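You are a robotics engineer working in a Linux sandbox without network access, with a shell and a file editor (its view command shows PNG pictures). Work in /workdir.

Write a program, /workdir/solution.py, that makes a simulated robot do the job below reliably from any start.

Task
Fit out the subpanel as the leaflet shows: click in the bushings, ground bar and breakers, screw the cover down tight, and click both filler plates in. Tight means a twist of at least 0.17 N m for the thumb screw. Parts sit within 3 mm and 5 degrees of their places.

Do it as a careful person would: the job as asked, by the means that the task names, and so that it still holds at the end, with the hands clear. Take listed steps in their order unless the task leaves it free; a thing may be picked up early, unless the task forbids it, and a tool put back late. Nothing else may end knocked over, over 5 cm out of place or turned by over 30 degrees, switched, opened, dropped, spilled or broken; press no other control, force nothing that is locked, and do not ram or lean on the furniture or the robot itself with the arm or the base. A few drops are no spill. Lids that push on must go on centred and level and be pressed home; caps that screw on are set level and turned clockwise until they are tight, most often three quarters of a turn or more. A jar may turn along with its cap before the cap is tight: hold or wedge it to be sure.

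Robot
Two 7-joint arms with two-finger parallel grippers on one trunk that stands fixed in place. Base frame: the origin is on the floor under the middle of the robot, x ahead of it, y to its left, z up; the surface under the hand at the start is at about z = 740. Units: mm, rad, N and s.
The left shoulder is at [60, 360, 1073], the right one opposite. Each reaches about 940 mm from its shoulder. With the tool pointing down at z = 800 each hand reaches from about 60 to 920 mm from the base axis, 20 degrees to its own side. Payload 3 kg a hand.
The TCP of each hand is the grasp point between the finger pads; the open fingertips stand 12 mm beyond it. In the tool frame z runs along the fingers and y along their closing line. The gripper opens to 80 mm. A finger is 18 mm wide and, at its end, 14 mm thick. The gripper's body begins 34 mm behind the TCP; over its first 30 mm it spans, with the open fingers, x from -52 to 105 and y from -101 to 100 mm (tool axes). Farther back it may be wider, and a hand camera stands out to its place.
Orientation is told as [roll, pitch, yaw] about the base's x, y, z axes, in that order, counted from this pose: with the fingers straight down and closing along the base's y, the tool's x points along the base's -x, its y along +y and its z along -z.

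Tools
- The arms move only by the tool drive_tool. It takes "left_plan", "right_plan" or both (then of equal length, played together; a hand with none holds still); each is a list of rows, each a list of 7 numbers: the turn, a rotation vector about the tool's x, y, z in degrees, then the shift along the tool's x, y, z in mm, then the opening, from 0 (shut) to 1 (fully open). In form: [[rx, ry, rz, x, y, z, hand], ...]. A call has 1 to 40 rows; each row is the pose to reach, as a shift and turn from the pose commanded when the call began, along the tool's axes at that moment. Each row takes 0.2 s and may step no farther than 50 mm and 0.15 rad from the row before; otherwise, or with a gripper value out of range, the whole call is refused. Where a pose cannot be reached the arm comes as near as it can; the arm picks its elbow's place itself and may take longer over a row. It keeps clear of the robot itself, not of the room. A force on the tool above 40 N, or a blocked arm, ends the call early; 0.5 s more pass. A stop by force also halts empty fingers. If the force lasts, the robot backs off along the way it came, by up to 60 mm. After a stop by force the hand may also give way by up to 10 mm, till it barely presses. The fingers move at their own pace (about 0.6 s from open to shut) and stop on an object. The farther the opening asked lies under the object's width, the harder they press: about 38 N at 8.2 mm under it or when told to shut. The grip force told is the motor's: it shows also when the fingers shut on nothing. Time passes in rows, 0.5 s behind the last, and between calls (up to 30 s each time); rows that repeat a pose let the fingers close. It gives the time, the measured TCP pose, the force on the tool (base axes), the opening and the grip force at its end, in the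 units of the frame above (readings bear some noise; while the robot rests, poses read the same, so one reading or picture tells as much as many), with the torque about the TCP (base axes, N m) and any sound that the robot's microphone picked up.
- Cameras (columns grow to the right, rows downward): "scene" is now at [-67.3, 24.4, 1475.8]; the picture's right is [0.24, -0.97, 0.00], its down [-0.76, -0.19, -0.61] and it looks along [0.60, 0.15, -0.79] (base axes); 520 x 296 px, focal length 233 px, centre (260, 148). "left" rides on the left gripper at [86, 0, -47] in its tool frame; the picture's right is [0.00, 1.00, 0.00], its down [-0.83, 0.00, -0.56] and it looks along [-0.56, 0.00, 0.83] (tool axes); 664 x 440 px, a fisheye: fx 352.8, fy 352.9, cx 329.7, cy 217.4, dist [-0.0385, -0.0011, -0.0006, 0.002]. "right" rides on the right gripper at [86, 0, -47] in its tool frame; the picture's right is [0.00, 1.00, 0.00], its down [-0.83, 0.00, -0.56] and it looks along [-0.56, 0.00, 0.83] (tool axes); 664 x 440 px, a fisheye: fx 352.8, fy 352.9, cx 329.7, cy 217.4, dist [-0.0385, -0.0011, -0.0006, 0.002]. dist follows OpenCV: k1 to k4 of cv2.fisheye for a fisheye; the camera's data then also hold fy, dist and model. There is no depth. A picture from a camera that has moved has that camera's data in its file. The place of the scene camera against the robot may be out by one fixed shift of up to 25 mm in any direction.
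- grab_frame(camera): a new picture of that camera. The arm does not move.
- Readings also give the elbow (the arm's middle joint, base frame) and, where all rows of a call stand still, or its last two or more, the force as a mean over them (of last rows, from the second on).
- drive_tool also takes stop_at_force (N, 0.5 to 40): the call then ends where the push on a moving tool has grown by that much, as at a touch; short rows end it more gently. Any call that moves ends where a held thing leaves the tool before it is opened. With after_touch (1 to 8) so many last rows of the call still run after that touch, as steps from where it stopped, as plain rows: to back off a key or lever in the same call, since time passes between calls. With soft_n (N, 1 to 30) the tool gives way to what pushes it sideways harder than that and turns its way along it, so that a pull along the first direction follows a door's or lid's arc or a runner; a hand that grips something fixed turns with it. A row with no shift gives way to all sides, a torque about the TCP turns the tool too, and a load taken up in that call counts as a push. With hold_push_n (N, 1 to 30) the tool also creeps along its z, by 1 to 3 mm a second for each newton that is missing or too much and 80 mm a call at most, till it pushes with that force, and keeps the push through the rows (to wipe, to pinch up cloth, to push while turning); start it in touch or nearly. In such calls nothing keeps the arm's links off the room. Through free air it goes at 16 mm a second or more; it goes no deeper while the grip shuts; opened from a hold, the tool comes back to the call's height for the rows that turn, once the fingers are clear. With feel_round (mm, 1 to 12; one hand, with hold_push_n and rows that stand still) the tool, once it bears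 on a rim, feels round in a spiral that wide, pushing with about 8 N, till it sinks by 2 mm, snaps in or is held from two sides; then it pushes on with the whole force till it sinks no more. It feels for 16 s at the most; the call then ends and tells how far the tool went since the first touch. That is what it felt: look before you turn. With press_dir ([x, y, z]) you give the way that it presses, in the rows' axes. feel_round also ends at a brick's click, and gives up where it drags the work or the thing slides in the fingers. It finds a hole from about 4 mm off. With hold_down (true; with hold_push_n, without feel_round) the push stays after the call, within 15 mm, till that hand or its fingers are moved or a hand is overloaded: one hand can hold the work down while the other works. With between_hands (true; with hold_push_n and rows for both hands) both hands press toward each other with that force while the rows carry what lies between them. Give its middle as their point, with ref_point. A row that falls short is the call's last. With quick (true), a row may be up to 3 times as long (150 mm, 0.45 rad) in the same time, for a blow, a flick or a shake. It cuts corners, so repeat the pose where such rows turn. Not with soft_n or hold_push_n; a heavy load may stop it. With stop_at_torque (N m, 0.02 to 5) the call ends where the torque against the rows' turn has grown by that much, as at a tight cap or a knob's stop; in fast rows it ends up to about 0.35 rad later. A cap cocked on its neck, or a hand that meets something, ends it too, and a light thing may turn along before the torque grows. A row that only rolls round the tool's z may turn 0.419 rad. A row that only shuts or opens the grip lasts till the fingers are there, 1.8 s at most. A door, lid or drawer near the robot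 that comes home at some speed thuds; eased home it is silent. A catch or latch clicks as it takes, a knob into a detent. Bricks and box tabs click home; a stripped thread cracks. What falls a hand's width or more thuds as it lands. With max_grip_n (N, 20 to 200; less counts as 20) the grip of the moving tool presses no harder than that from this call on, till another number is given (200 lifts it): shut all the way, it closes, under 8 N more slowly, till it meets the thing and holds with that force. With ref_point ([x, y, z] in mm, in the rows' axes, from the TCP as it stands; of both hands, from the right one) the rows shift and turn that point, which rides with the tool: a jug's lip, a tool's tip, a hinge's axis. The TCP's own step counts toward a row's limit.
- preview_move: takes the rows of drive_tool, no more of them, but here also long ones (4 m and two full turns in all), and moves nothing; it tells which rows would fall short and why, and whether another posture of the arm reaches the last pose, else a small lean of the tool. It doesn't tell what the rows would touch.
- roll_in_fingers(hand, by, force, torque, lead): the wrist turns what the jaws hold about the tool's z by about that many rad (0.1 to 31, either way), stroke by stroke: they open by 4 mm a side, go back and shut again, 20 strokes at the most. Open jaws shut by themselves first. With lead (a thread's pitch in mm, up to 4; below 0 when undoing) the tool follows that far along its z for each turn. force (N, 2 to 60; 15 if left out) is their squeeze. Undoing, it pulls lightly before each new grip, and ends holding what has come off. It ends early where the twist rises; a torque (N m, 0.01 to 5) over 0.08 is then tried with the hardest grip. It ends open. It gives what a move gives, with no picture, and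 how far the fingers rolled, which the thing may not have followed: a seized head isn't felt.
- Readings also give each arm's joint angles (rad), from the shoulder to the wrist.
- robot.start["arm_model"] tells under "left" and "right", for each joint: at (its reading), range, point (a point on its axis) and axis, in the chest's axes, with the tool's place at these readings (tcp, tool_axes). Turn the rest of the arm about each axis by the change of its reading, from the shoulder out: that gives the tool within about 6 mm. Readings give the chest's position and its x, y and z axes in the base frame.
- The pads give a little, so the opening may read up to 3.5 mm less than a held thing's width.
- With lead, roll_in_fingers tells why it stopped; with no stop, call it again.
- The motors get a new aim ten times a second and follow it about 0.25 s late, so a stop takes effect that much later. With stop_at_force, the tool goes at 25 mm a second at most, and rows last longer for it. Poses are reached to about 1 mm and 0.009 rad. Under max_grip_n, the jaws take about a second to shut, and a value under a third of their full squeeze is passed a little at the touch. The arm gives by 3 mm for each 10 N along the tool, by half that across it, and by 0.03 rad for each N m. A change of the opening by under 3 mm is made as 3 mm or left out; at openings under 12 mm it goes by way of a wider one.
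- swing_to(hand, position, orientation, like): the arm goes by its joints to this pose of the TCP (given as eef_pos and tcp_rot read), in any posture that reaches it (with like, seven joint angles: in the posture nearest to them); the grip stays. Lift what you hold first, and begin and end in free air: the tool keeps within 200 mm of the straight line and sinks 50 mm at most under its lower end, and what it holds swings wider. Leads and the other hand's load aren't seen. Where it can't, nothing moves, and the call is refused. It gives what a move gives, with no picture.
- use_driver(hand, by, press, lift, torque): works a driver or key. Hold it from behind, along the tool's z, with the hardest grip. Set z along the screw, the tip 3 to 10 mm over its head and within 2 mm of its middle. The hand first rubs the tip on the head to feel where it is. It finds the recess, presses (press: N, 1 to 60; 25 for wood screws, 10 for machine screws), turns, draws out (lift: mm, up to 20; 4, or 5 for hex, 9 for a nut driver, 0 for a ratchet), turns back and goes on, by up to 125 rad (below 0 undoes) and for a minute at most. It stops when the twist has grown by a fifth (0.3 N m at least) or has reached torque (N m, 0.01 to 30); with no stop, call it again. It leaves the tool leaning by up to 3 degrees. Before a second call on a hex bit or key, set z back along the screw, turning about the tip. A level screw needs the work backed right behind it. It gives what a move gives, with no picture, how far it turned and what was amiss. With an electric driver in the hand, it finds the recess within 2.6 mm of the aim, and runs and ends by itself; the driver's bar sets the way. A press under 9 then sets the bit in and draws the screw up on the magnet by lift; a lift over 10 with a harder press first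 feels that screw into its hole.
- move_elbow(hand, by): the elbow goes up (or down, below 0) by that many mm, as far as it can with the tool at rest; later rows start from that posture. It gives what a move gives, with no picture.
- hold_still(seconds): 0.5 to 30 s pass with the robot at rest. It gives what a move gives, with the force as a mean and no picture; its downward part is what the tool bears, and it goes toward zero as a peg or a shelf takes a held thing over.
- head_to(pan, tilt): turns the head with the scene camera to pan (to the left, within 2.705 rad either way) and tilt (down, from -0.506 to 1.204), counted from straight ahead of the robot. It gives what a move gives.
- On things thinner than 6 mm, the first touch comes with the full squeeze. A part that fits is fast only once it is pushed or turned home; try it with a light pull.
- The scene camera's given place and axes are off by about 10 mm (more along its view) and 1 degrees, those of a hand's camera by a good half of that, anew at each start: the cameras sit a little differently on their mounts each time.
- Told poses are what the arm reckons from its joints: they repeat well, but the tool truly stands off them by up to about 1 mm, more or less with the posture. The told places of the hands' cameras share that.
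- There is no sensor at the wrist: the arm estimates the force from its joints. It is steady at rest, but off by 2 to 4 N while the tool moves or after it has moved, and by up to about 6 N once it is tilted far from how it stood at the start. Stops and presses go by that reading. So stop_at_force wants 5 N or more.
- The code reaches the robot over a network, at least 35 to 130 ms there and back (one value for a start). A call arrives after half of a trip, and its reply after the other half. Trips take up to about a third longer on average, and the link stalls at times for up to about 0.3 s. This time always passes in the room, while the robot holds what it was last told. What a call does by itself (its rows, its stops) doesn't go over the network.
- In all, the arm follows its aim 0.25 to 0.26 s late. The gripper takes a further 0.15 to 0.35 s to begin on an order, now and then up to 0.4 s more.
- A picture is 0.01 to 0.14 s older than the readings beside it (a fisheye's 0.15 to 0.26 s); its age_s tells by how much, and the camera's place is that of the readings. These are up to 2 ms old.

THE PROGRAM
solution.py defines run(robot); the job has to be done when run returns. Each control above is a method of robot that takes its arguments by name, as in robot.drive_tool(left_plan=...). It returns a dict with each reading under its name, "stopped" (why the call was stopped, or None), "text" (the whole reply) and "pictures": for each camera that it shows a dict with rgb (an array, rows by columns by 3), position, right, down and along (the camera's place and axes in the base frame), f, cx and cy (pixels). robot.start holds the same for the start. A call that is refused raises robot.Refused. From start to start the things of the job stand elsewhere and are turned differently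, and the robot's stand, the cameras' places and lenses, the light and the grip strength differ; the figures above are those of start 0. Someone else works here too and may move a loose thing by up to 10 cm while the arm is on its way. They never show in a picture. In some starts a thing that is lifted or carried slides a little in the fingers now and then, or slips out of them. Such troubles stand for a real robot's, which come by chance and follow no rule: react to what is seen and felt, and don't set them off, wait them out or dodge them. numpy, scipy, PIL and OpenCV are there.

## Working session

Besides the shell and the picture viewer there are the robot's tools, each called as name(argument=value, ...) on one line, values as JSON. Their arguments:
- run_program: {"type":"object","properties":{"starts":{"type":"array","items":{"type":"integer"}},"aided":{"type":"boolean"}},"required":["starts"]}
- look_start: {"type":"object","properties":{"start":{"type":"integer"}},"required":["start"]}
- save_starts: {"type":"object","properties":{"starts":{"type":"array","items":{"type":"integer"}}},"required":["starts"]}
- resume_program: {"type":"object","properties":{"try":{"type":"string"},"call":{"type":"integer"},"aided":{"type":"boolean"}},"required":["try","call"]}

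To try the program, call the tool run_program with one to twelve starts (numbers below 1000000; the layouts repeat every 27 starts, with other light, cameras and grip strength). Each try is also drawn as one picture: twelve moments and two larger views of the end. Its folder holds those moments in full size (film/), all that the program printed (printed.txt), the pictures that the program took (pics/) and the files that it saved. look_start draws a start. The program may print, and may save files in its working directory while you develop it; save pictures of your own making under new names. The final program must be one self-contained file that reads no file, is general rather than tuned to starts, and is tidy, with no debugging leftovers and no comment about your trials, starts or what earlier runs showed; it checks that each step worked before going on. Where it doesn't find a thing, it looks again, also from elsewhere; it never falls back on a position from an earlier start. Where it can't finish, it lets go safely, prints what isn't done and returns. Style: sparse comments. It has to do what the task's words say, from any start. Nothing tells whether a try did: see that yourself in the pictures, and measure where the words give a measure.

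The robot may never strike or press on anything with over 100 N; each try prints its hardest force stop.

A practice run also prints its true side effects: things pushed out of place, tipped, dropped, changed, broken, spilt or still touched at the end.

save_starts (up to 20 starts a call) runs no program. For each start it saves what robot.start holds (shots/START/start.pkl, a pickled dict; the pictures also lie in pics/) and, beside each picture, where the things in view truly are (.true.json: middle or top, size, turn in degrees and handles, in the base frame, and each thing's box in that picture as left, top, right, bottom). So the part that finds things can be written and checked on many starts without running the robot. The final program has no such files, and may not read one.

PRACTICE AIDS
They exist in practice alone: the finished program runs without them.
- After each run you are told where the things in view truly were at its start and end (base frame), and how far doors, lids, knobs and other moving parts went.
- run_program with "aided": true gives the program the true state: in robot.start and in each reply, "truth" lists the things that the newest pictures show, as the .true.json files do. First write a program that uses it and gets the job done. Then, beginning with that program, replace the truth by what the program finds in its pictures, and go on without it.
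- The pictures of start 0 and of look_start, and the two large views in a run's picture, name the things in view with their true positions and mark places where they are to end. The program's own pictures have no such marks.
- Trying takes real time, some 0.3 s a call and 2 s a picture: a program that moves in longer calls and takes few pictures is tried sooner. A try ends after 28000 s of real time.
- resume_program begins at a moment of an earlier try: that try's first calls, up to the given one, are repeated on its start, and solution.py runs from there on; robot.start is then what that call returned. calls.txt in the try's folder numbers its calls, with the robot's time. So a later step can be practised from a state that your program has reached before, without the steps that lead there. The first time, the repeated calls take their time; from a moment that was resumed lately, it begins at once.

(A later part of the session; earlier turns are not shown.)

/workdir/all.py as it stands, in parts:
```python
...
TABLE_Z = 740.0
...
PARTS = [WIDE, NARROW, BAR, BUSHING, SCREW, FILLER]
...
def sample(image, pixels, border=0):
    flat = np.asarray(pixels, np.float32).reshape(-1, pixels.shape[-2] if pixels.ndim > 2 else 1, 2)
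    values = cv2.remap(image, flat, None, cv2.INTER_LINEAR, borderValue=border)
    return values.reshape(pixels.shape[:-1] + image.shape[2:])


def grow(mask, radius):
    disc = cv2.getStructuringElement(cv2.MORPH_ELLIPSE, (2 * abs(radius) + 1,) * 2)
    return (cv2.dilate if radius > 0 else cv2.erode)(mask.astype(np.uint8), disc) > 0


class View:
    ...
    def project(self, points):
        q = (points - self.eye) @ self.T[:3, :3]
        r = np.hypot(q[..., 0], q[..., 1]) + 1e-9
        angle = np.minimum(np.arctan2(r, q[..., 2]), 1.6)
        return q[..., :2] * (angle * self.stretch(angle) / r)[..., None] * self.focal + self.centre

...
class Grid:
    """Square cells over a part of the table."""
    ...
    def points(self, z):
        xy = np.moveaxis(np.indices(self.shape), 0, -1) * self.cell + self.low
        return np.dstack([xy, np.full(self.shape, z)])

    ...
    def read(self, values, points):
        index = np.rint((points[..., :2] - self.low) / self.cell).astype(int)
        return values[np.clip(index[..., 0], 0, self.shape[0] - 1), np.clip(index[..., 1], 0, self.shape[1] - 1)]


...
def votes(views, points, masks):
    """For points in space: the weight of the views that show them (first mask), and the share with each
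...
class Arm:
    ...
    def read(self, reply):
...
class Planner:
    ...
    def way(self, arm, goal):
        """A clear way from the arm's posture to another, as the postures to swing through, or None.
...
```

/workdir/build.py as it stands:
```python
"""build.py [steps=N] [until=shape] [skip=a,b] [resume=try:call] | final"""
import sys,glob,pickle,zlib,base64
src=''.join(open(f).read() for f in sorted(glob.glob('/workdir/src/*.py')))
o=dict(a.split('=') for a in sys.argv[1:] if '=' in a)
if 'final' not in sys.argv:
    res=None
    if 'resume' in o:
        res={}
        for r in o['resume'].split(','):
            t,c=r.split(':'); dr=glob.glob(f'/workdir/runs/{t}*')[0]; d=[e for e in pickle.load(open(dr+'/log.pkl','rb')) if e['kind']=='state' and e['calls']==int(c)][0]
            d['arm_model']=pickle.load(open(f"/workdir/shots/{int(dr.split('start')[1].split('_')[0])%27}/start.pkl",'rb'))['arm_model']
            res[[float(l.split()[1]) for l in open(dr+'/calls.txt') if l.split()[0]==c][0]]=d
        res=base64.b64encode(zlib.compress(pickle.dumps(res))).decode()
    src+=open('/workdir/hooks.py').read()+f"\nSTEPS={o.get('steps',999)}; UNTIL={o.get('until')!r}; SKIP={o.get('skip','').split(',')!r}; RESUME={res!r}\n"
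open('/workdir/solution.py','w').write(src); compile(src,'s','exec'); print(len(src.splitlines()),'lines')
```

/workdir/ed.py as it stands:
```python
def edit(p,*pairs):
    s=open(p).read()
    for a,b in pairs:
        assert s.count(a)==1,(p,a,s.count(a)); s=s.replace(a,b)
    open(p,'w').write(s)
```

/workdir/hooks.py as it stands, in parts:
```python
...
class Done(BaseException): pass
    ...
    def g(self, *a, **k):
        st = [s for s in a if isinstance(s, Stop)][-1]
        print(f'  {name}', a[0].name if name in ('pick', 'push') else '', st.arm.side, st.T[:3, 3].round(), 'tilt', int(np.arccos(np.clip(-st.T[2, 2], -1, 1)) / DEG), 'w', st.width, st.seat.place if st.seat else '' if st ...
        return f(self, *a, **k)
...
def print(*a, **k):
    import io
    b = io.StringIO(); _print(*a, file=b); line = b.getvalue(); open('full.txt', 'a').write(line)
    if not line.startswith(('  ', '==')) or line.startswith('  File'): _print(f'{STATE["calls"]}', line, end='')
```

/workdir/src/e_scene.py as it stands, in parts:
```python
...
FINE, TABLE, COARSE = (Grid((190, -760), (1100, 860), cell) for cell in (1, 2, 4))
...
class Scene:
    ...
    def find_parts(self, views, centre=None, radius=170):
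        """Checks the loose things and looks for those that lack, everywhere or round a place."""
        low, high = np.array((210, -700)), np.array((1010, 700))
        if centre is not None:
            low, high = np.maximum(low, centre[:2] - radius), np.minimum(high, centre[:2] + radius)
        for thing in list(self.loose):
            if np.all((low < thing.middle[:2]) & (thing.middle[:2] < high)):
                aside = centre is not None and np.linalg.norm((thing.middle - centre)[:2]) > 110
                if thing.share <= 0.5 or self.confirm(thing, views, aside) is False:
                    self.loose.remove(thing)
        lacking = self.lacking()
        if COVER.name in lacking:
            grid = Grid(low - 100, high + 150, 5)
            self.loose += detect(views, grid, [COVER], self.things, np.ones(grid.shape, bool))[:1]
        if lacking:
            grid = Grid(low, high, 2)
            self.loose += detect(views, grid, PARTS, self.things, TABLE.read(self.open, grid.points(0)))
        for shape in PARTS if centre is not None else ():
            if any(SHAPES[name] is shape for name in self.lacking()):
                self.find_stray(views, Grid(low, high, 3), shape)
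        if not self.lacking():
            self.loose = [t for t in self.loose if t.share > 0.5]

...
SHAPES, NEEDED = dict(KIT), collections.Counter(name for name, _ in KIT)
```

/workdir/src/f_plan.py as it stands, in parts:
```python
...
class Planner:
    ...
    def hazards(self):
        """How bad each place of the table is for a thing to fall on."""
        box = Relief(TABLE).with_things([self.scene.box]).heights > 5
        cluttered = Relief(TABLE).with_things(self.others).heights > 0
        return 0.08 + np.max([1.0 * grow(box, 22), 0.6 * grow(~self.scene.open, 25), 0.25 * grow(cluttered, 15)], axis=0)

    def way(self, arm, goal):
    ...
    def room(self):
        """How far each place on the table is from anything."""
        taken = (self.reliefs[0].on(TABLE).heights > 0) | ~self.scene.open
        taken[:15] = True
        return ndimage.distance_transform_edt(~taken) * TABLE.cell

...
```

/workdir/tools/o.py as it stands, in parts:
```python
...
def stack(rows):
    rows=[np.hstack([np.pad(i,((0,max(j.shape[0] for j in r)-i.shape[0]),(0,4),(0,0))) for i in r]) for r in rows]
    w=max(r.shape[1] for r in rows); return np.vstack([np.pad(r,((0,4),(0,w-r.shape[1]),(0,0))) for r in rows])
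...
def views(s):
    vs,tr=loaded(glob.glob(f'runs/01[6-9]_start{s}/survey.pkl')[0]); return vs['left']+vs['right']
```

```bash
cd /workdir && sed -n 281,540p src/g_job.py
```

```text
        """Feels the held part into its seat. Those that are gripped deep enough are clicked in at once."""
        shape, axes = arm.thing.shape, self.scene.box.T[:3, :2]
        entry = ENTRIES[shape]
        beside = shift(axes @ (3 if shape in (NARROW, WIDE) else 0, 0)) @ goal
        arm.go(raised(beside, 80), 25)
        if not arm.lower(raised(beside, entry.free + 4)) and arm.T[2, 3] - goal[2, 3] > entry.free + 12:
            return False
        for offset in entry.offsets:
            arm.settle(shift(*(axes @ offset)[:2], max(entry.free, arm.T[2, 3] - goal[2, 3] - 2)) @ goal)
            arm.feel(arm.T[2, 3] - goal[2, 3] + 4)
            self.note("feel", arm.thing, None, arm.T[2, 3] - goal[2, 3], shift((arm.T - goal)[:3, 3] @ self.scene.box.T[:3, :3]))
            for _ in range(2 * bool(entry.spiral)):
                if arm.T[2, 3] - goal[2, 3] > entry.entered and not arm.clicked:
                    arm.feel_round(entry.spiral)
                    self.note("round", arm.thing, None, arm.T[2, 3] - goal[2, 3], shift((arm.T - goal)[:3, 3] @ self.scene.box.T[:3, :3]))
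            height = arm.T[2, 3] - goal[2, 3]
            if shape in (NARROW, WIDE, FILLER):
                if height < 13 and self.press(arm) and arm.T[2, 3] - goal[2, 3] < 10:
                    return True
            elif height < entry.entered:
                return True
            arm.go(raised(arm.T, max(goal[2, 3] + entry.free - arm.T[2, 3], 0) + 5), 5)
        return False

    def press(self, arm, forces=(30, 36)):
        """Pushes down till something clicks, harder if need be. Returns whether it did."""
        for force in forces:
            arm.rise(-force / 2.2 - 3, 1.5, stop_at_force=force)
            self.note("press", None, None, arm.clicked, arm.T)
            if arm.clicked:
                break
        return arm.clicked

    def install(self, stop):
        arm, thing, seat = stop.arm, stop.arm.thing, stop.seat
        self.approach(stop)
        arm.clicked = False
        if not self.enter(arm, stop.T):
            raise Trouble(f"the {thing.name} does not go into {seat.place}")
        arm.rise(1.5)
        self.release(arm, stop.width + (3.5 if seat.shape is BUSHING else 6))
        felt = (thing.T - self.scene.box.T @ seat.home)[:3, 3] * (1, 1, 0) * (seat.shape is SCREW)
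        thing.T = shift(felt) @ self.scene.box.T @ seat.home
        seat.tries, seat.thing, seat.done = 0, thing, arm.clicked and seat.shape in (NARROW, WIDE, FILLER, BUSHING)
        self.scene.fitted.append(thing)
        self.draw_back(arm, -30 * arm.T[:3, 2] if seat.shape is BAR else 30 * Z)
        if seat.done or seat.shape in (BAR, SCREW):
            self.clear_off(arm)

    def touch(self, T, gap=0):
        """Lets the fingertips down on a place, closing along its y. Returns the arm and the height it feels."""
        stop = self.planner().above(np.array([T @ from_above(0, flip=flip) for flip in (0, 1)]))
        if not stop:
            raise Trouble("no hand reaches a part to press it")
        arm = stop.arm
        if np.abs(stop.q - arm.q).max() > 0.7 or np.linalg.norm((arm.T - stop.T)[:2, 3]) > 25:
            for each in self.arms:
                self.clear_off(each)
            self.approach(stop)
        arm.go(raised(stop.T, 50), 25)
        arm.set_fingers(gap)
        arm.clicked = False
        if arm.lower(raised(stop.T, 12)):
            arm.feel(18)
        self.note("touch", None, None, arm.T[2, 3] - stop.T[2, 3], arm.T)
        return arm, arm.T[2, 3] - stop.T[2, 3]

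    def press_home(self, seat):
        """Presses on a part in its seat. Returns whether it clicked, or else lies as low as it should."""
        place, gap = TOPS[seat.shape]
        arm, height = self.touch(seat.thing.T @ place, gap)
        top = arm.T[2, 3] - height
        if -3 < height < 9:
            self.press(arm, (30,) if seat.done else (30, 36))
        home = abs(arm.T[2, 3] - top) < (3 if arm.clicked or seat.done else 1)
        self.draw_back(arm, 25 * Z)
        self.clear_off(arm)
        return home

    def lies_flat(self, seat):
        for x, y in ((-120, -75), (-120, 75), (120, 75), (120, -75)):
            arm, height = self.touch(seat.thing.T @ shift(x, y, 10))
            self.clear_off(arm)
            if abs(height) > 3:
                return False
        return True

    def screw_down(self, seat):
        """Turns a screw that stands in its hole till it is tight. Returns whether it is."""
        stop = self.planner().above(seat.thing.T @ SCREW.alike @ from_above(27), rolling=True)
        if not stop:
            raise Trouble(f"no hand reaches the screw in {seat.place}")
        arm = stop.arm
        self.approach(stop)
        arm.opening = 38
        arm.go(raised(stop.T, 40), 25)
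        arm.settle(raised(stop.T, 15))
        if not arm.lower(stop.T):
            raise Trouble("the fingers met the screw")
        for _ in range(4):
            arm.read(self.robot.roll_in_fingers(hand=arm.side, by=20, torque=0.22, lead=1.0))
            if arm.stopped:
                break
        tight = "torque" in (arm.stopped or "")
        self.note("roll", None, None, (arm.stopped, arm.T[2, 3] - stop.T[2, 3]), arm.T)
        arm.set_fingers(0)
        tight &= arm.holds(24)
        arm.send([turn(Z, 0.03 * k) for k in range(1, 16)], stop_at_torque=0.35)
        self.note("twist", None, None, (arm.stopped, arm.gap, [l for l in arm.text.splitlines() if arm.side + "_wrist_torque" in l]), arm.T)
        arm.set_fingers(38)
        self.clear_off(arm)
        return tight

    def finish(self, seat):
        """Makes a part fast that has been set into its seat; one that won't is loose again."""
        seat.done = {SCREW: self.screw_down, COVER: self.lies_flat}.get(seat.shape, self.press_home)(seat)
        seat.tries = 0 if seat.done else seat.tries + 1
        if seat.tries > 1:
            thing, seat.thing = seat.thing, None
            self.scene.fitted.remove(thing)
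            self.unsure.append(thing.middle)
        if not seat.done:
            raise Trouble(f"the {seat.name} is not fast in {seat.place}")

    def press_again(self):
        """Something has come out of its catch: presses the parts in reach, the latest first, till it is back."""
        filled = [seat for group in self.groups for seat in group if seat.done]
        covered = any(seat.shape is COVER for seat in filled)
        pops = sum(arm.pops for arm in self.arms)
        for seat in sorted(filled, key=lambda s: -self.scene.fitted.index(s.thing)):
            if pops > 0 and seat.shape in TOPS and not (covered and seat.shape in (BUSHING, BAR)):
                self.arms[0].clicked = self.arms[1].clicked = False
                self.finish(seat)
                pops -= any(arm.clicked for arm in self.arms)
        for arm in self.arms:
            arm.pops = 0

    # ------------------------------------------------------------ the order of work

    def advance(self, group):
        """Takes one part a step on its way into one of a group's free seats."""
        for banned, margin in ((self.banned, 1.0), (self.banned, 0.4), ([], 1.0), ([], 0.4)):
            choice = choose(self.scene, self.arms, group, banned, margin)
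            if choice:
                self.banned = banned
                break
        else:
            self.unsure += [t.middle for t in self.scene.loose if t.name == group[0].name][:1]
            raise Trouble(f"no hand can get at a {group[0].name}")
        thing, stop, hindered = choice
        arm = stop.arm
        self.unsure.append(thing.middle)
        picked = self.pick(thing, stop) if stop.end is None else self.push(thing, stop)
        self.unsure.pop(0)
        if not picked:
            return
        planner = self.planner()
        if hindered:
            stop = planner.to_table(arm, arm.hold, arm.width, away=hindered.middle)
        else:
            stop = planner.onward(arm, arm.hold, arm.width, group)
        if isinstance(stop, tuple):
            self.pass_over(*stop)
            arm = self.other(arm)
            stop = planner.onward(arm, arm.hold, arm.width, group, passed=True)
        if not stop:
            raise Trouble(f"there is nowhere to take the {thing.name}")
        (self.install if stop.seat else self.put_down)(stop)

    def mend(self):
        """Empties the hands and looks again wherever things may have moved."""
        for arm in self.arms:
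            if arm.thing:
                stop = self.planner().nearest_place(arm)
                if not stop or stop.before is not arm.T:
                    self.clear_off(arm)
                stop = stop or self.planner().to_table(arm, arm.hold, arm.width)
                if not stop:
                    raise Trouble(f"there is nowhere to set the {arm.thing.name} down")
                self.put_down(stop)
                self.scene.loose.pop()
                self.unsure.append(stop.T[:3, 3])
        while self.unsure:
            for arm in self.arms:
                self.clear_off(arm)
            place = self.unsure[-1]
            self.unsure = [p for p in self.unsure if np.linalg.norm((p - place)[:2]) > 70]
            self.look_round(place)

    def step(self):
        """Does the next thing that the job needs. Returns False when there is nothing left to do."""
        self.attempt = None
        self.mend()
        group = next(([s for s in group if not s.done] for group in self.groups if not all(s.done for s in group)), [])
        started = [seat for seat in group if seat.thing]
        if not self.scene.box:
            self.survey()
        elif started:
            self.finish(started[0])
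        elif any(arm.pops for arm in self.arms):
            self.press_again()
        elif not group:
            return False
        elif group[0].name in self.scene.lacking() and (self.searches < 2 or all(t.name != group[0].name for t in self.scene.loose)):
            self.search()
        else:
            self.advance(group)
        return True

    def run(self):
        best, patience = 0, PATIENCE
        while patience > 0:
            try:
                searches = self.searches
                if not self.step():
                    break
                patience -= 1 + 7 * (self.searches - searches)
            except Lost as lost:
                print(lost)
                lost.arm.take_stock()
                self.unsure.append(lost.arm.T[:3, 3])
                patience -= 1
            except Trouble as trouble:
                print(trouble)
                if self.attempt:
                    self.banned = self.banned[-9:] + [(self.attempt.arm.side, self.attempt.T)]
                patience -= 3
            if sum(seat.done for group in self.groups for seat in group) > best:
                best, patience, self.searches, self.banned = best + 1, PATIENCE, 0, []
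        self.withdraw()
        for seat in itertools.chain(*self.groups):
            if not seat.done:
                print(f"not done: {seat.name} in {seat.place}")

    def withdraw(self):
        """Lets go of everything and takes the hands clear."""
        self.unsure = []
        for arm in self.arms * 2:
            try:
                if arm.thing:
                    self.mend()
                self.clear_off(arm)
                self.park(arm)
            except Lost:
                arm.thing = None
            except Trouble as trouble:
                print(trouble)


def run(robot):
    Job(robot).run()
```

```bash
cd /workdir && cat /tmp/d.py; cat /tmp/t.py; cat /tmp/o.py; cat /tmp/d.out | head -60; cat f.sh ex.sh; cat dev.py | head -60
```

```text
exec(open('/workdir/dev.py').read())
import collections
COL={'fifty':'orange','thirty':'green','twenty':'red','ground':'yellow','fifteen':'blue'}
for s in map(int,sys.argv[1:]):
    vs,tr=loaded(glob.glob(f'runs/01[6-9]_start{s}/survey.pkl')[0]); A=vs['left']+vs['right']
    t0=time.time(); sc=Scene(); assert sc.find_large(A); big=[sc.box,sc.loose[0]]; t1=time.time(); sc.find_parts(A); ps=sc.loose[1:]; c=collections.Counter(t.shape.name for t in ps)
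    if [c[S.name] for S in PARTS]!=[2,6,1,4,4,2]: print(s,round(t1-t0),round(time.time()-t1),[round(float(b.share),2) for b in big],[c[S.name] for S in PARTS],'fil',[(restno(t),round(float(t.share),2)) for t in ps if t.shape is FILLER],'scr',[restno(t) for t in ps if t.shape is SCREW],'bar',[(restno(t),round(float(t.share),2)) for t in ps if t.shape is BAR],''.join(sorted((t.colour or '?')[0] for t in ps if t.shape in(NARROW,WIDE))))
    for t in ps+big[1:]:
        m=min(tr,key=lambda u:np.linalg.norm(u['centre']-t.middle)); d=t.middle-m['centre']; hit=np.linalg.norm(d)<15
        bad=''
        if hit and t.shape in(NARROW,WIDE):
            if COL.get(m['name'].split()[0])!=t.colour: bad+=' COLOUR'
            ax=t.T[:3,0] if restno(t)==0 else t.T[:3,1]; dy=(np.arctan2(ax[1],ax[0])/DEG-m['yaw']+180)%360-180
            if '-v' in os.environ.get('V',''): bad+=f' yaw {dy:.0f} tilt {m["tilt"]}'
        if hit and (np.linalg.norm(d)>3.5 or shape_of(m['name']) is not t.shape and t.shape is not FILLER) or t.share<0.5 or bad or np.abs(t.T[2,:3]).max()<0.9999: print('  ',s,t.name,restno(t),t.middle.round(),t.T[2,:3],round(t.share,2),(m['name'][:12],d) if hit else '',bad)
    for m in tr:
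        if min(np.linalg.norm(m['centre']-t.middle) for t in ps+big)>10: print('   MISSED',m['name'],m['centre'])
    pickle.dump([(t.shape.name,t.colour,t.T) for t in ps+big if t.share>0.45],open(f'/tmp/det{s}.pkl','wb'))
    if sc.lacking(): print('   lacking',sc.lacking(),np.round(sc.doubtful(A))[:,:2].tolist())
    if abs(rotvec(sc.box.T)[2]/DEG+90)>0.3: print('   BOX',rotvec(sc.box.T)/DEG)
    pickle.dump((sc.fixed.heights,sc.open),open(f'/tmp/fix{s}.pkl','wb'))
exec(open('/tmp/p.py').read().split("if __name__")[0]); exec(open('/workdir/lg.py').read().split('\n',1)[1].split('if __name__')[0])
def state(t,k=-1):
    L=log(t); d=[e for e in L if e['kind']=='state'][k]; s=int(t.split('start')[1])
    r=Fake(); r.start=pickle.load(open(f'shots/{s%27}/start.pkl','rb')); arms=[Arm(r,'left'),Arm(r,'right')]
    sc=Scene(); sc.box,sc.loose,sc.fitted=mk(d['box']),[mk(p) for p in d['loose']],[mk(p) for p in d['fitted']]
    sc.fixed=Relief(TABLE,d['fixed']); sc.open=np.unpackbits(d['open'])[:sc.open.size].reshape(TABLE.shape)>0
    keep=sum(d['groups'],[]); groups=[g for g in ([s for s in g if s.place+s.name in keep] for g in seats()) if g]
    return sc,arms,groups,L
exec(open('/workdir/dev.py').read())
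def ortho(v,T,xr,yr,sc=5,step=10):
    xs=np.arange(*xr,1/sc); ys=np.arange(*yr,1/sc)[::-1]
    P=np.dstack([*np.meshgrid(xs,ys),np.zeros((len(ys),len(xs)))])
    im=np.ascontiguousarray(sample((255*(v.rgb/255.)**0.7).astype(np.uint8),v.project(apply(T,P)))[...,::-1])
    for x in range(int(np.ceil(xr[0]/step))*step,xr[1],step):
        u=int((x-xr[0])*sc); cv2.line(im,(u,0),(u,7),(0,255,255),1); cv2.line(im,(u,im.shape[0]-7),(u,im.shape[0]),(0,255,255),1); cv2.putText(im,str(x),(u+1,17),0,0.3,(0,255,255))
        for y in range(int(np.ceil(yr[0]/step))*step,yr[1],step): cv2.circle(im,(u,int((yr[1]-y)*sc)-1),1,(255,255,0),-1)
    for y in range(int(np.ceil(yr[0]/step))*step,yr[1],step): cv2.putText(im,str(y),(0,int((yr[1]-y)*sc)+2),0,0.3,(0,255,255))
    return im
def stack(rows):
    rows=[np.hstack([np.pad(i,((0,max(j.shape[0] for j in r)-i.shape[0]),(0,4),(0,0))) for i in r]) for r in rows]
    w=max(r.shape[1] for r in rows); return np.vstack([np.pad(r,((0,4),(0,w-r.shape[1]),(0,0))) for r in rows])
SH={s.name:s for s in PARTS+[BOX,COVER]}
def dets(s): return [Thing(SH[n],T,c) for n,c,T in pickle.load(open(f'/tmp/det{s}.pkl','rb'))]
def views(s):
    vs,tr=loaded(glob.glob(f'runs/01[6-9]_start{s}/survey.pkl')[0]); return vs['left']+vs['right']
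   32 thumb screw 0 [ 840. -167.  758.] [0.03 0.   1.  ] 0.83 ('thumb screw', array([-0.39, -1.88, -2.65])) 
   33 yellow breaker 2 [ 703. -160.  752.] [ 1.   -0.02 -0.02] 0.76 ('ground fault', array([0.68, 1.48, 2.93])) 
   33 blue breaker 1 [ 884. -261.  749.] [-1. -0.  0.] 0.54 ('fifteen amp ', array([1.06, 4.08, 0.  ])) 
   33 bushing 0 [ 879. -381.  754.] [0.02 0.   1.  ] 0.86 ('cable bushin', array([1.13, 2.77, 3.03])) 
44 7 34 [0.82, 0.94] [3, 5, 1, 4, 4, 2] fil [(0, 0.96), (0, 0.88)] scr [0, 0, 0, 0] bar [(1, 0.83)] bbgoorry
   44 orange double breaker 2 [ 620. -125.  758.] [1. 0. 0.] 0.53 ('ground fault', array([-0.11,  0.04,  8.5 ]))  COLOUR
   lacking ['yellow breaker'] [[640.0, -87.0], [698.0, -35.0], [698.0, 6.0]]
   47 ground bar 1 [763. 156. 745.] [0. 1. 0.] 0.69 ('ground bar', array([ 3.73, -0.07,  0.  ])) 
   48 thumb screw 0 [ 841. -177.  758.] [0.02 0.01 1.  ] 0.84  
   53 thumb screw 0 [ 800. -175.  759.] [ 0.02 -0.01  1.  ] 0.95 ('thumb screw', array([ 0.04, -0.13, -1.87])) 
#!/bin/bash
# f.sh run from to
grep -v -E '^  File|^    [a-z~^]|^ *~' /workdir/runs/$1*/full.txt | awk -v a=$2 -v b=$3 '{ if (match($0,/^ *\[[0-9]+/)) {c=substr($0,RSTART,RLENGTH); gsub(/[^0-9]/,"",c); c=c+0} else if ($1=="==") c=$3+0; if (c>=a && c<=b) print }' | cut -c1-${4:-150}
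#!/bin/bash
# ex.sh name [build options]
n=$1; shift; python /workdir/build.py "$@" && cat /workdir/exps/$n.py >> /workdir/solution.py && python -c "compile(open('/workdir/solution.py').read(),'s','exec')"
import glob,pickle,time,sys
exec(compile(''.join(open(f).read() for f in sorted(glob.glob('/workdir/src/*.py'))),'all.py','exec'))
open('/workdir/all.py','w').write(''.join(open(f).read() for f in sorted(glob.glob('/workdir/src/*.py'))))
np.set_printoptions(precision=2,suppress=True,linewidth=160)
def toolpose(r,h): return pose(Rotation.from_euler('xyz',r[h+'_tcp_rot']).as_matrix()@DOWN,r[h+'_eef_pos'])
def survey(f):
    o=pickle.load(open(f,'rb')); vs={'left':[],'right':[]}; tr={}
    for e in o:
        h=e['hand']; vs[h].append(View(e['pic'],toolpose(e['r'],h),e['r'][h+'_finger_gap'],np.zeros(6)))
        for t in e['truth'] or []: tr[tuple(t['centre'])]=t
    for h in vs:
        d=np.mean([v.told[:3,3]-(v.tool@CAMERA)[:3,3] for v in vs[h]],0)
        for v in vs[h]: v.told[:3,3]-=d; v.mount(np.zeros(6))
    import json,re
    lay=int(re.search(r'start(\d+)',f).group(1))%27
    for g in glob.glob(f'/workdir/shots/{lay}/pics/*.true.json'):
        for t in json.load(open(g))['things']: tr.setdefault(tuple(t['centre']),t)
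    return vs,list(tr.values())
import os
def loaded(f):
    vs,tr=survey(f); cf=f+'.cal'
    if os.path.exists(cf): cs=pickle.load(open(cf,'rb'))
    else: cs={h:calibrate(vs[h],Grid((200,-750),(1000,850),1.5))[0] for h in vs}; pickle.dump(cs,open(cf,'wb'))
    for h in vs:
        for v in vs[h]: v.mount(cs[h])
    return vs,tr
def shape_of(n): return {'cable bushing':BUSHING,'ground bar':BAR,'thumb screw':SCREW,'panel cover':COVER,'fifty amp breaker':WIDE,'thirty amp breaker':WIDE}.get(n,NARROW)
def near(vs,p,n=8,ang=1.0):
    return sorted([v for v in vs if np.hypot(*(v.eye-p)[:2])<ang*(v.eye[2]-740) and sample(v.valid.view(np.uint8),v.project(np.array([p])))[0]],key=lambda v:np.linalg.norm(v.eye-p))[:n]
def restno(t): return int(np.argmax([r[2,:3]@t.T[2,:3] for r in t.shape.rests]))
def draw(v,things,sc=1):
    im=cv2.resize((255*(v.rgb/255.)**0.7).astype(np.uint8),None,fx=sc,fy=sc,interpolation=cv2.INTER_CUBIC)
    for t in things:
        if (t.middle-v.eye)@v.T[:3,2]<0: continue
        for p in v.project(outline(t.shape,t.T,v.eye)[0]): cv2.circle(im,tuple(((p+.5)*sc).astype(int)),0 if sc<2 else 1,(0,255,0),-1)
        for s in t.shape.solids:
            if s.look!=t.shape.look and s.look!='hole':
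                for p in v.project(apply(t.T,s.corners)): cv2.circle(im,tuple(((p+.5)*sc).astype(int)),0 if sc<2 else 1,(255,0,255),-1)
    return np.ascontiguousarray(im[::-1,::-1,::-1])
```

View /workdir/start0/pics/000_scene.png

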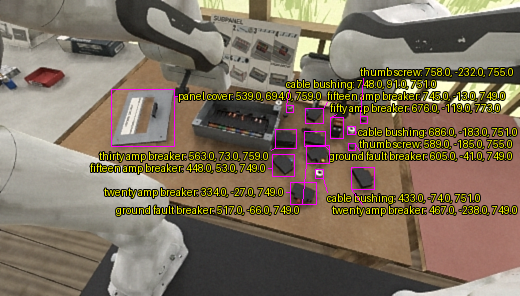

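```bash
cd /workdir && cat lg.py; cat /tmp/p.py | head -30; cat exps/drops.py; ls runs/030_start9 runs/030_start2; cat runs/030_start9/printed.txt | tail -30
```

```text
exec(open('/tmp/o.py').read())
def log(t): return pickle.load(open(glob.glob(f'/workdir/runs/{t}*/log.pkl')[0],'rb'))
def view(L,n):
    e=[e for e in L if e['kind']=='view' and e['n']==n][0]; T=e['told']
    return View(dict(rgb=cv2.imdecode(e['png'],1),right=T[:3,0],down=T[:3,1],along=T[:3,2],position=T[:3,3],f=e['focal'][0],fy=e['focal'][1],cx=e['centre'][0],cy=e['centre'][1],dist=e['dist']),e['tool'],e['gap'],e['mount'])
def fits(L,n): return [e for e in L if e['kind']=='fit' and e['n']==n]
def mk(p): return Thing(SH[p[0]],p[1],p[2],p[3])
if __name__=='__main__' and len(sys.argv)>2 and sys.argv[0].endswith('lg.py'):
    L=log(sys.argv[1]); ims=[]
    for n in map(int,sys.argv[2:]):
        v=view(L,n); im=draw(v,[Thing(SH[e['shape']],e['T']) for e in fits(L,n)]); cv2.putText(im,str(n),(5,20),0,0.6,(0,255,255),2); ims.append(im)
    cv2.imwrite('/tmp/a.png',stack([ims[k:k+2] for k in range(0,len(ims),2)]))
exec(open('/tmp/o.py').read())
class Fake: pass
def load(s):
    r=Fake(); r.start=pickle.load(open(f'shots/{s%27}/start.pkl','rb')); arms=[Arm(r,'left'),Arm(r,'right')]
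    sc=Scene(); ts=dets(s); sc.box=[t for t in ts if t.shape is BOX][0]; sc.loose=[t for t in ts if t.shape is not BOX]
    H,sc.open=pickle.load(open(f'/tmp/fix{s}.pkl','rb')); sc.fixed=Relief(TABLE,H)
    return sc,arms
def tilt(T): return int(np.arccos(np.clip(-T[2,2],-1,1))/DEG)
def simulate(s,sc=None,arms=None):
    if sc is None: sc,arms=load(s)
    log=[]; t0=time.time(); n=0
    for group0 in seats():
        group=list(group0); tries=0
        while group:
            tries+=1; res=choose(sc,arms,group)
            if not res: res=choose(sc,arms,group,margin=0.4); log.append('TIGHT')
            if not res or tries>5*len(group0)+8:
                t=[t for t in sc.loose if t.name==group[0].name][0]
                log.append(f'**STUCK {t.name[:12]}{restno(t)}@{t.middle[:2].round().astype(int).tolist()}**'); sc.loose.remove(t); group.pop(); continue
            t,p,goal=res; pl=Planner(sc,arms,t); arm,hold,w=p.arm,p.hold,p.width; n+=1
            if p.end is not None:
                own=Relief(Grid(t.middle-t.shape.radius-30,t.middle+t.shape.radius+30,1)).with_things([t]); c=flat(t.middle)
                sl=Slide(own,apply(p.T,finger_points(p.opening))[:,2].min()-740,Field(FINE,sc.fixed.on(FINE).with_things([sc.box]).heights>0),c); F=finger_points(p.opening); tips=apply(p.T[None],F[F[:,2]>-12]); tips=np.where(tips[...,2]<740+own.heights.max(),flat(tips),0)
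                d=flat(p.end[:3,3]-p.T[:3,3]); rng=np.random.default_rng(n)
                pc,sp,ok=list(itertools.islice(sl.follow(tips,np.array([d/abs(d)]),rng.uniform(.1,1),rng.uniform(.5,1.1)),int(round(abs(d)/8))))[-1]
                log.append(f'PUSH:{t.shape.name.split()[-1][:3]}@{t.middle[:2].round().astype(int).tolist()}{arm.side[0]}{tilt(p.T)}g{p.opening}L{abs(d):.0f}->{(pc-c)[0]:.0f}/{np.angle(sp[0])/DEG:.0f}')
                t.T=planar(pc,sp)[0]@shift(-c.real,-c.imag,0)@t.T; continue
            txt=t.shape.name.split()[-1][:3]+('W' if t.shape is WIDE else '')+f'{restno(t)}{arm.side[0]}{tilt(p.T)}'
            e=apart(p.T@hold@np.eye(4),t.T)[1] if not t.shape.round else np.arccos(np.clip((p.T@hold)[:3,2]@t.T[:3,2],-1,1))
            if t.shape.symmetry==2: e=min(e,apart(p.T@hold@t.shape.alike[1],t.T)[1])

PLANS = {
    'pale': dict(skip=(), drops={'bushing': ['box', 'box', 'pile'], 'ground bar': ['box']}, until='double breaker'),
    'pile': dict(skip=('bushing', 'ground bar'), drops={'double breaker': ['pile', 'cover'], 'breaker': ['pile', 'wall', 'pile']}, until='cover', most=5),
    'inbox': dict(skip=('bushing', 'ground bar'), drops={'breaker': ['seat', 'box']}, until='cover', most=4),
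    'top': dict(skip=('bushing', 'ground bar', 'breaker', 'double breaker'), drops={'thumb screw': ['top', 'top'], 'filler plate': ['top']}, until=None, most=2),
}
def main(job):
    global UNTIL
    key = round(job.robot.start['left_eef_pos'][0], 1); name = WHICH[min(WHICH, key=lambda k: abs(k - key))]; plan = PLANS[name]; print('plan', name, key)
    job.groups = [g[:plan.get('most', 4)] for g in job.groups if g[0].shape.name not in plan['skip']]; UNTIL = plan['until']
    if plan['until'] == 'cover': job.groups = job.groups[:plan['most']] + [g for g in job.groups if g[0].shape is COVER]
    rnd = np.random.default_rng(int(key * 10)); install = Job.install
    def dropping(self, stop):
        arm, thing = stop.arm, stop.arm.thing; todo = plan['drops'].get(thing.shape.name)
        if not todo or STATE.get('dropped') is stop.seat.shape and rnd.random() < 0.5: STATE['dropped'] = None; return install(self, stop)
        kind = todo.pop(0); STATE['dropped'] = stop.seat.shape; box = self.scene.box.T; here = apply(stop.T @ arm.hold, thing.shape.middle)
        if kind == 'seat': p = here + (0, 0, 70)
        elif kind == 'box': p = apply(box, (rnd.uniform(-60, 120), rnd.uniform(-70, 50), 150))
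        elif kind == 'top': p = apply(box, (rnd.uniform(-110, 110), rnd.uniform(50, 70), 130))
        elif kind == 'wall': p = apply(box, (rnd.uniform(-60, 60), -106, 140))
        elif kind == 'cover': p = apply([t for t in self.scene.loose if t.shape is COVER][0].T, (rnd.uniform(-60, 60), 55, 110))
        else: p = min((t for t in self.scene.loose if t.shape in (NARROW, WIDE)), key=lambda t: np.linalg.norm(t.middle - (450, 0, 750))).middle + (*rnd.normal(0, 14, 2), 100)
        for spin in (0, 1, -1, 2, -2, 3):
            T = shift(p - here) @ about(here, turn(Z, spin + rnd.normal(0, 0.3) * (kind != 'seat'))) @ stop.T
            q, ok = arm.kinematics.solve(T)
            if ok[0]: break
        else: return install(self, stop)
        self.travel(arm, T, q[0]); print('DROP', kind, thing.name, p.round()); arm.thing = None; arm.set_fingers(stop.width + 15); arm.set_fingers(0); arm.thing = thing
        raise Lost(arm)
    Job.install = dropping
    job.run()
runs/030_start2:
calls.txt
film
film.png
full.txt
log.pkl
pics
printed.txt
solution.py

runs/030_start9:
calls.txt
film
film.png
full.txt
log.pkl
pics
printed.txt
solution.py
0 plan pile 592.8
107 the right hand did not get hold of the orange double breaker
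157 DROP pile orange double breaker [ 411. -121.  858.]
159 the orange double breaker slipped out of the right hand
323 DROP pile red breaker [ 430. -231.  849.]
325 the red breaker slipped out of the right hand
356 DROP wall red breaker [483.   4. 880.]
358 the red breaker slipped out of the left hand
515 DROP pile yellow breaker [295.  46. 849.]
517 the yellow breaker slipped out of the left hand
642 END call 642 t 1131.3 wall 1024
```

```bash
cd /workdir && export OMP_NUM_THREADS=1 OPENBLAS_NUM_THREADS=1 && cat > /tmp/e.py <<'E'
exec(open('/tmp/o.py').read())
rows=[]
for s in (27,33,44,46):
    A=views(s); g=Grid((40,-800),(1100,900),4)
    w,bare=votes(A,g.points(TABLE_Z),lambda v:(v.valid,v.looks['table']))
    acc=0;ww=0
    for v in A:
        P=g.points(TABLE_Z); way=v.eye-P; steep=(np.hypot(way[...,0],way[...,1])<1.5*way[...,2])*sample(v.valid.astype(np.float32),v.project(P))*(300/np.linalg.norm(way,axis=-1))**4
        acc=acc+sample(v.image,v.project(P))*steep[...,None]; ww=ww+steep
    im=(acc/(ww[...,None]+1e-6)).clip(0,255).astype(np.uint8)[::-1,::-1,::-1].copy()
    for x in (100,150,200): cv2.line(im,(0,im.shape[0]-1-(x-40)//4),(15,im.shape[0]-1-(x-40)//4),(0,255,255),1)
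    rows.append(cv2.resize(im,None,fx=1.5,fy=1.5))
    b=np.median(bare[:,100:330],axis=1); print(s,[int(40+4*i) for i in np.flatnonzero(b>0.5)[[0,-1]]])
cv2.imwrite('/tmp/a.png',stack([rows[:2],rows[2:]]))
E
python /tmp/e.py
```

```text
27 [200, 916]
33 [200, 860]
44 [200, 1064]
46 [232, 1068]
```

View /tmp/a.png

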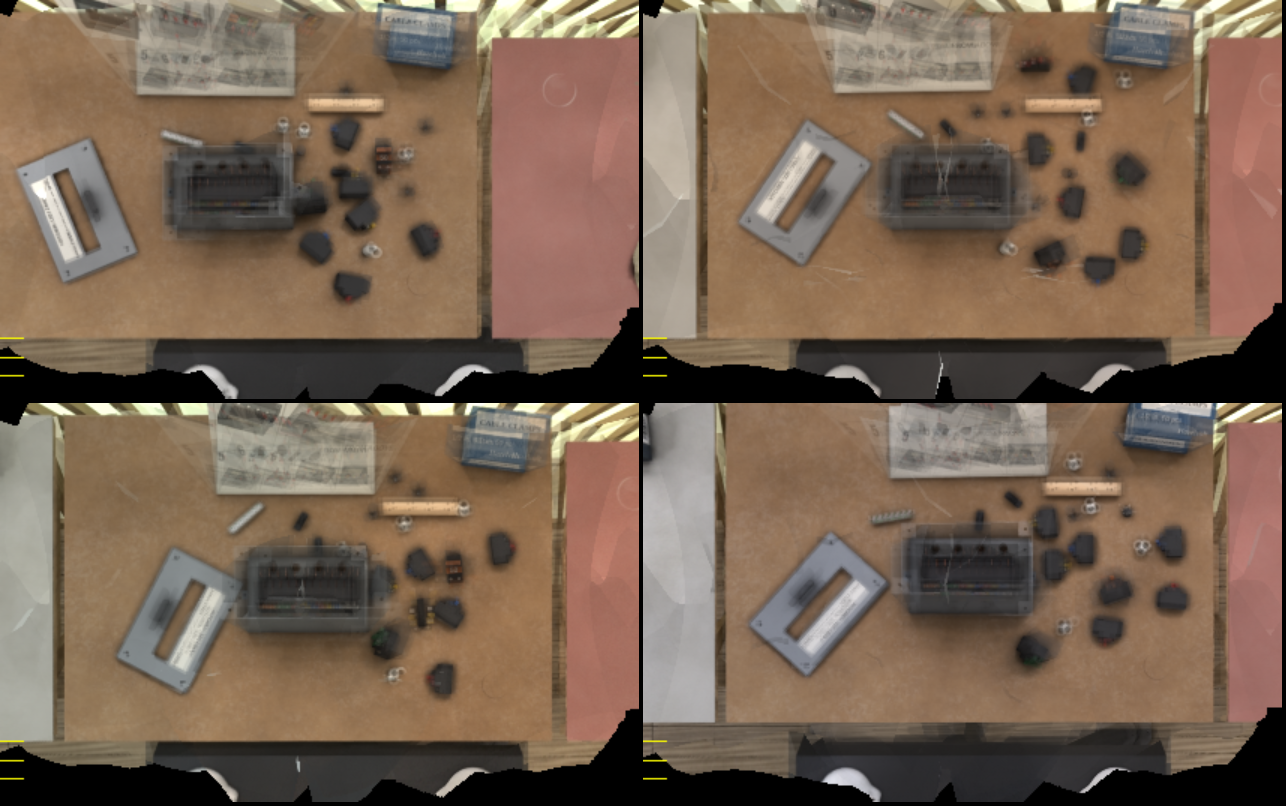

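```bash
cd /workdir && export OMP_NUM_THREADS=1 OPENBLAS_NUM_THREADS=1 && python - <<'E'
from ed import edit
edit('src/e_scene.py',
("""        for shape in PARTS if centre is not None else ():
""","""        for name, count in NEEDED.items():
            alike = sorted((t for t in self.things if t.name == name), key=lambda t: (t in self.loose, -t.share))
            for thing in alike[count:]:
                thing.share = min(thing.share, 0.5)
        for shape in PARTS if centre is not None else ():
"""))
edit('src/f_plan.py',
("""        return 0.08 + np.max([1.0 * grow(box, 22), 0.6 * grow(~self.scene.open, 25), 0.25 * grow(cluttered, 15)], axis=0)
""","""        beyond = grow(~self.scene.open, 25) | (TABLE.points(0)[..., 0] < 310)
        return 0.08 + np.max([1.0 * grow(box, 22), 0.8 * beyond, 0.25 * grow(cluttered, 15)], axis=0)
"""),
("        taken[:15] = True\n","        taken[:35] = True\n"))
E
python /tmp/d.py 44; python build.py
```

```text
44 6 31 [0.82, 0.94] [3, 5, 1, 4, 4, 2] fil [(0, 0.96), (0, 0.88)] scr [0, 0, 0, 0] bar [(1, 0.83)] bbgoorry
   44 orange double breaker 2 [ 620. -125.  758.] [1. 0. 0.] 0.5 ('ground fault', array([-0.11,  0.04,  8.5 ]))  COLOUR
   lacking ['yellow breaker'] [[620.0, -125.0], [623.0, -115.0], [698.0, -35.0], [698.0, 6.0]]
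2552 lines
```

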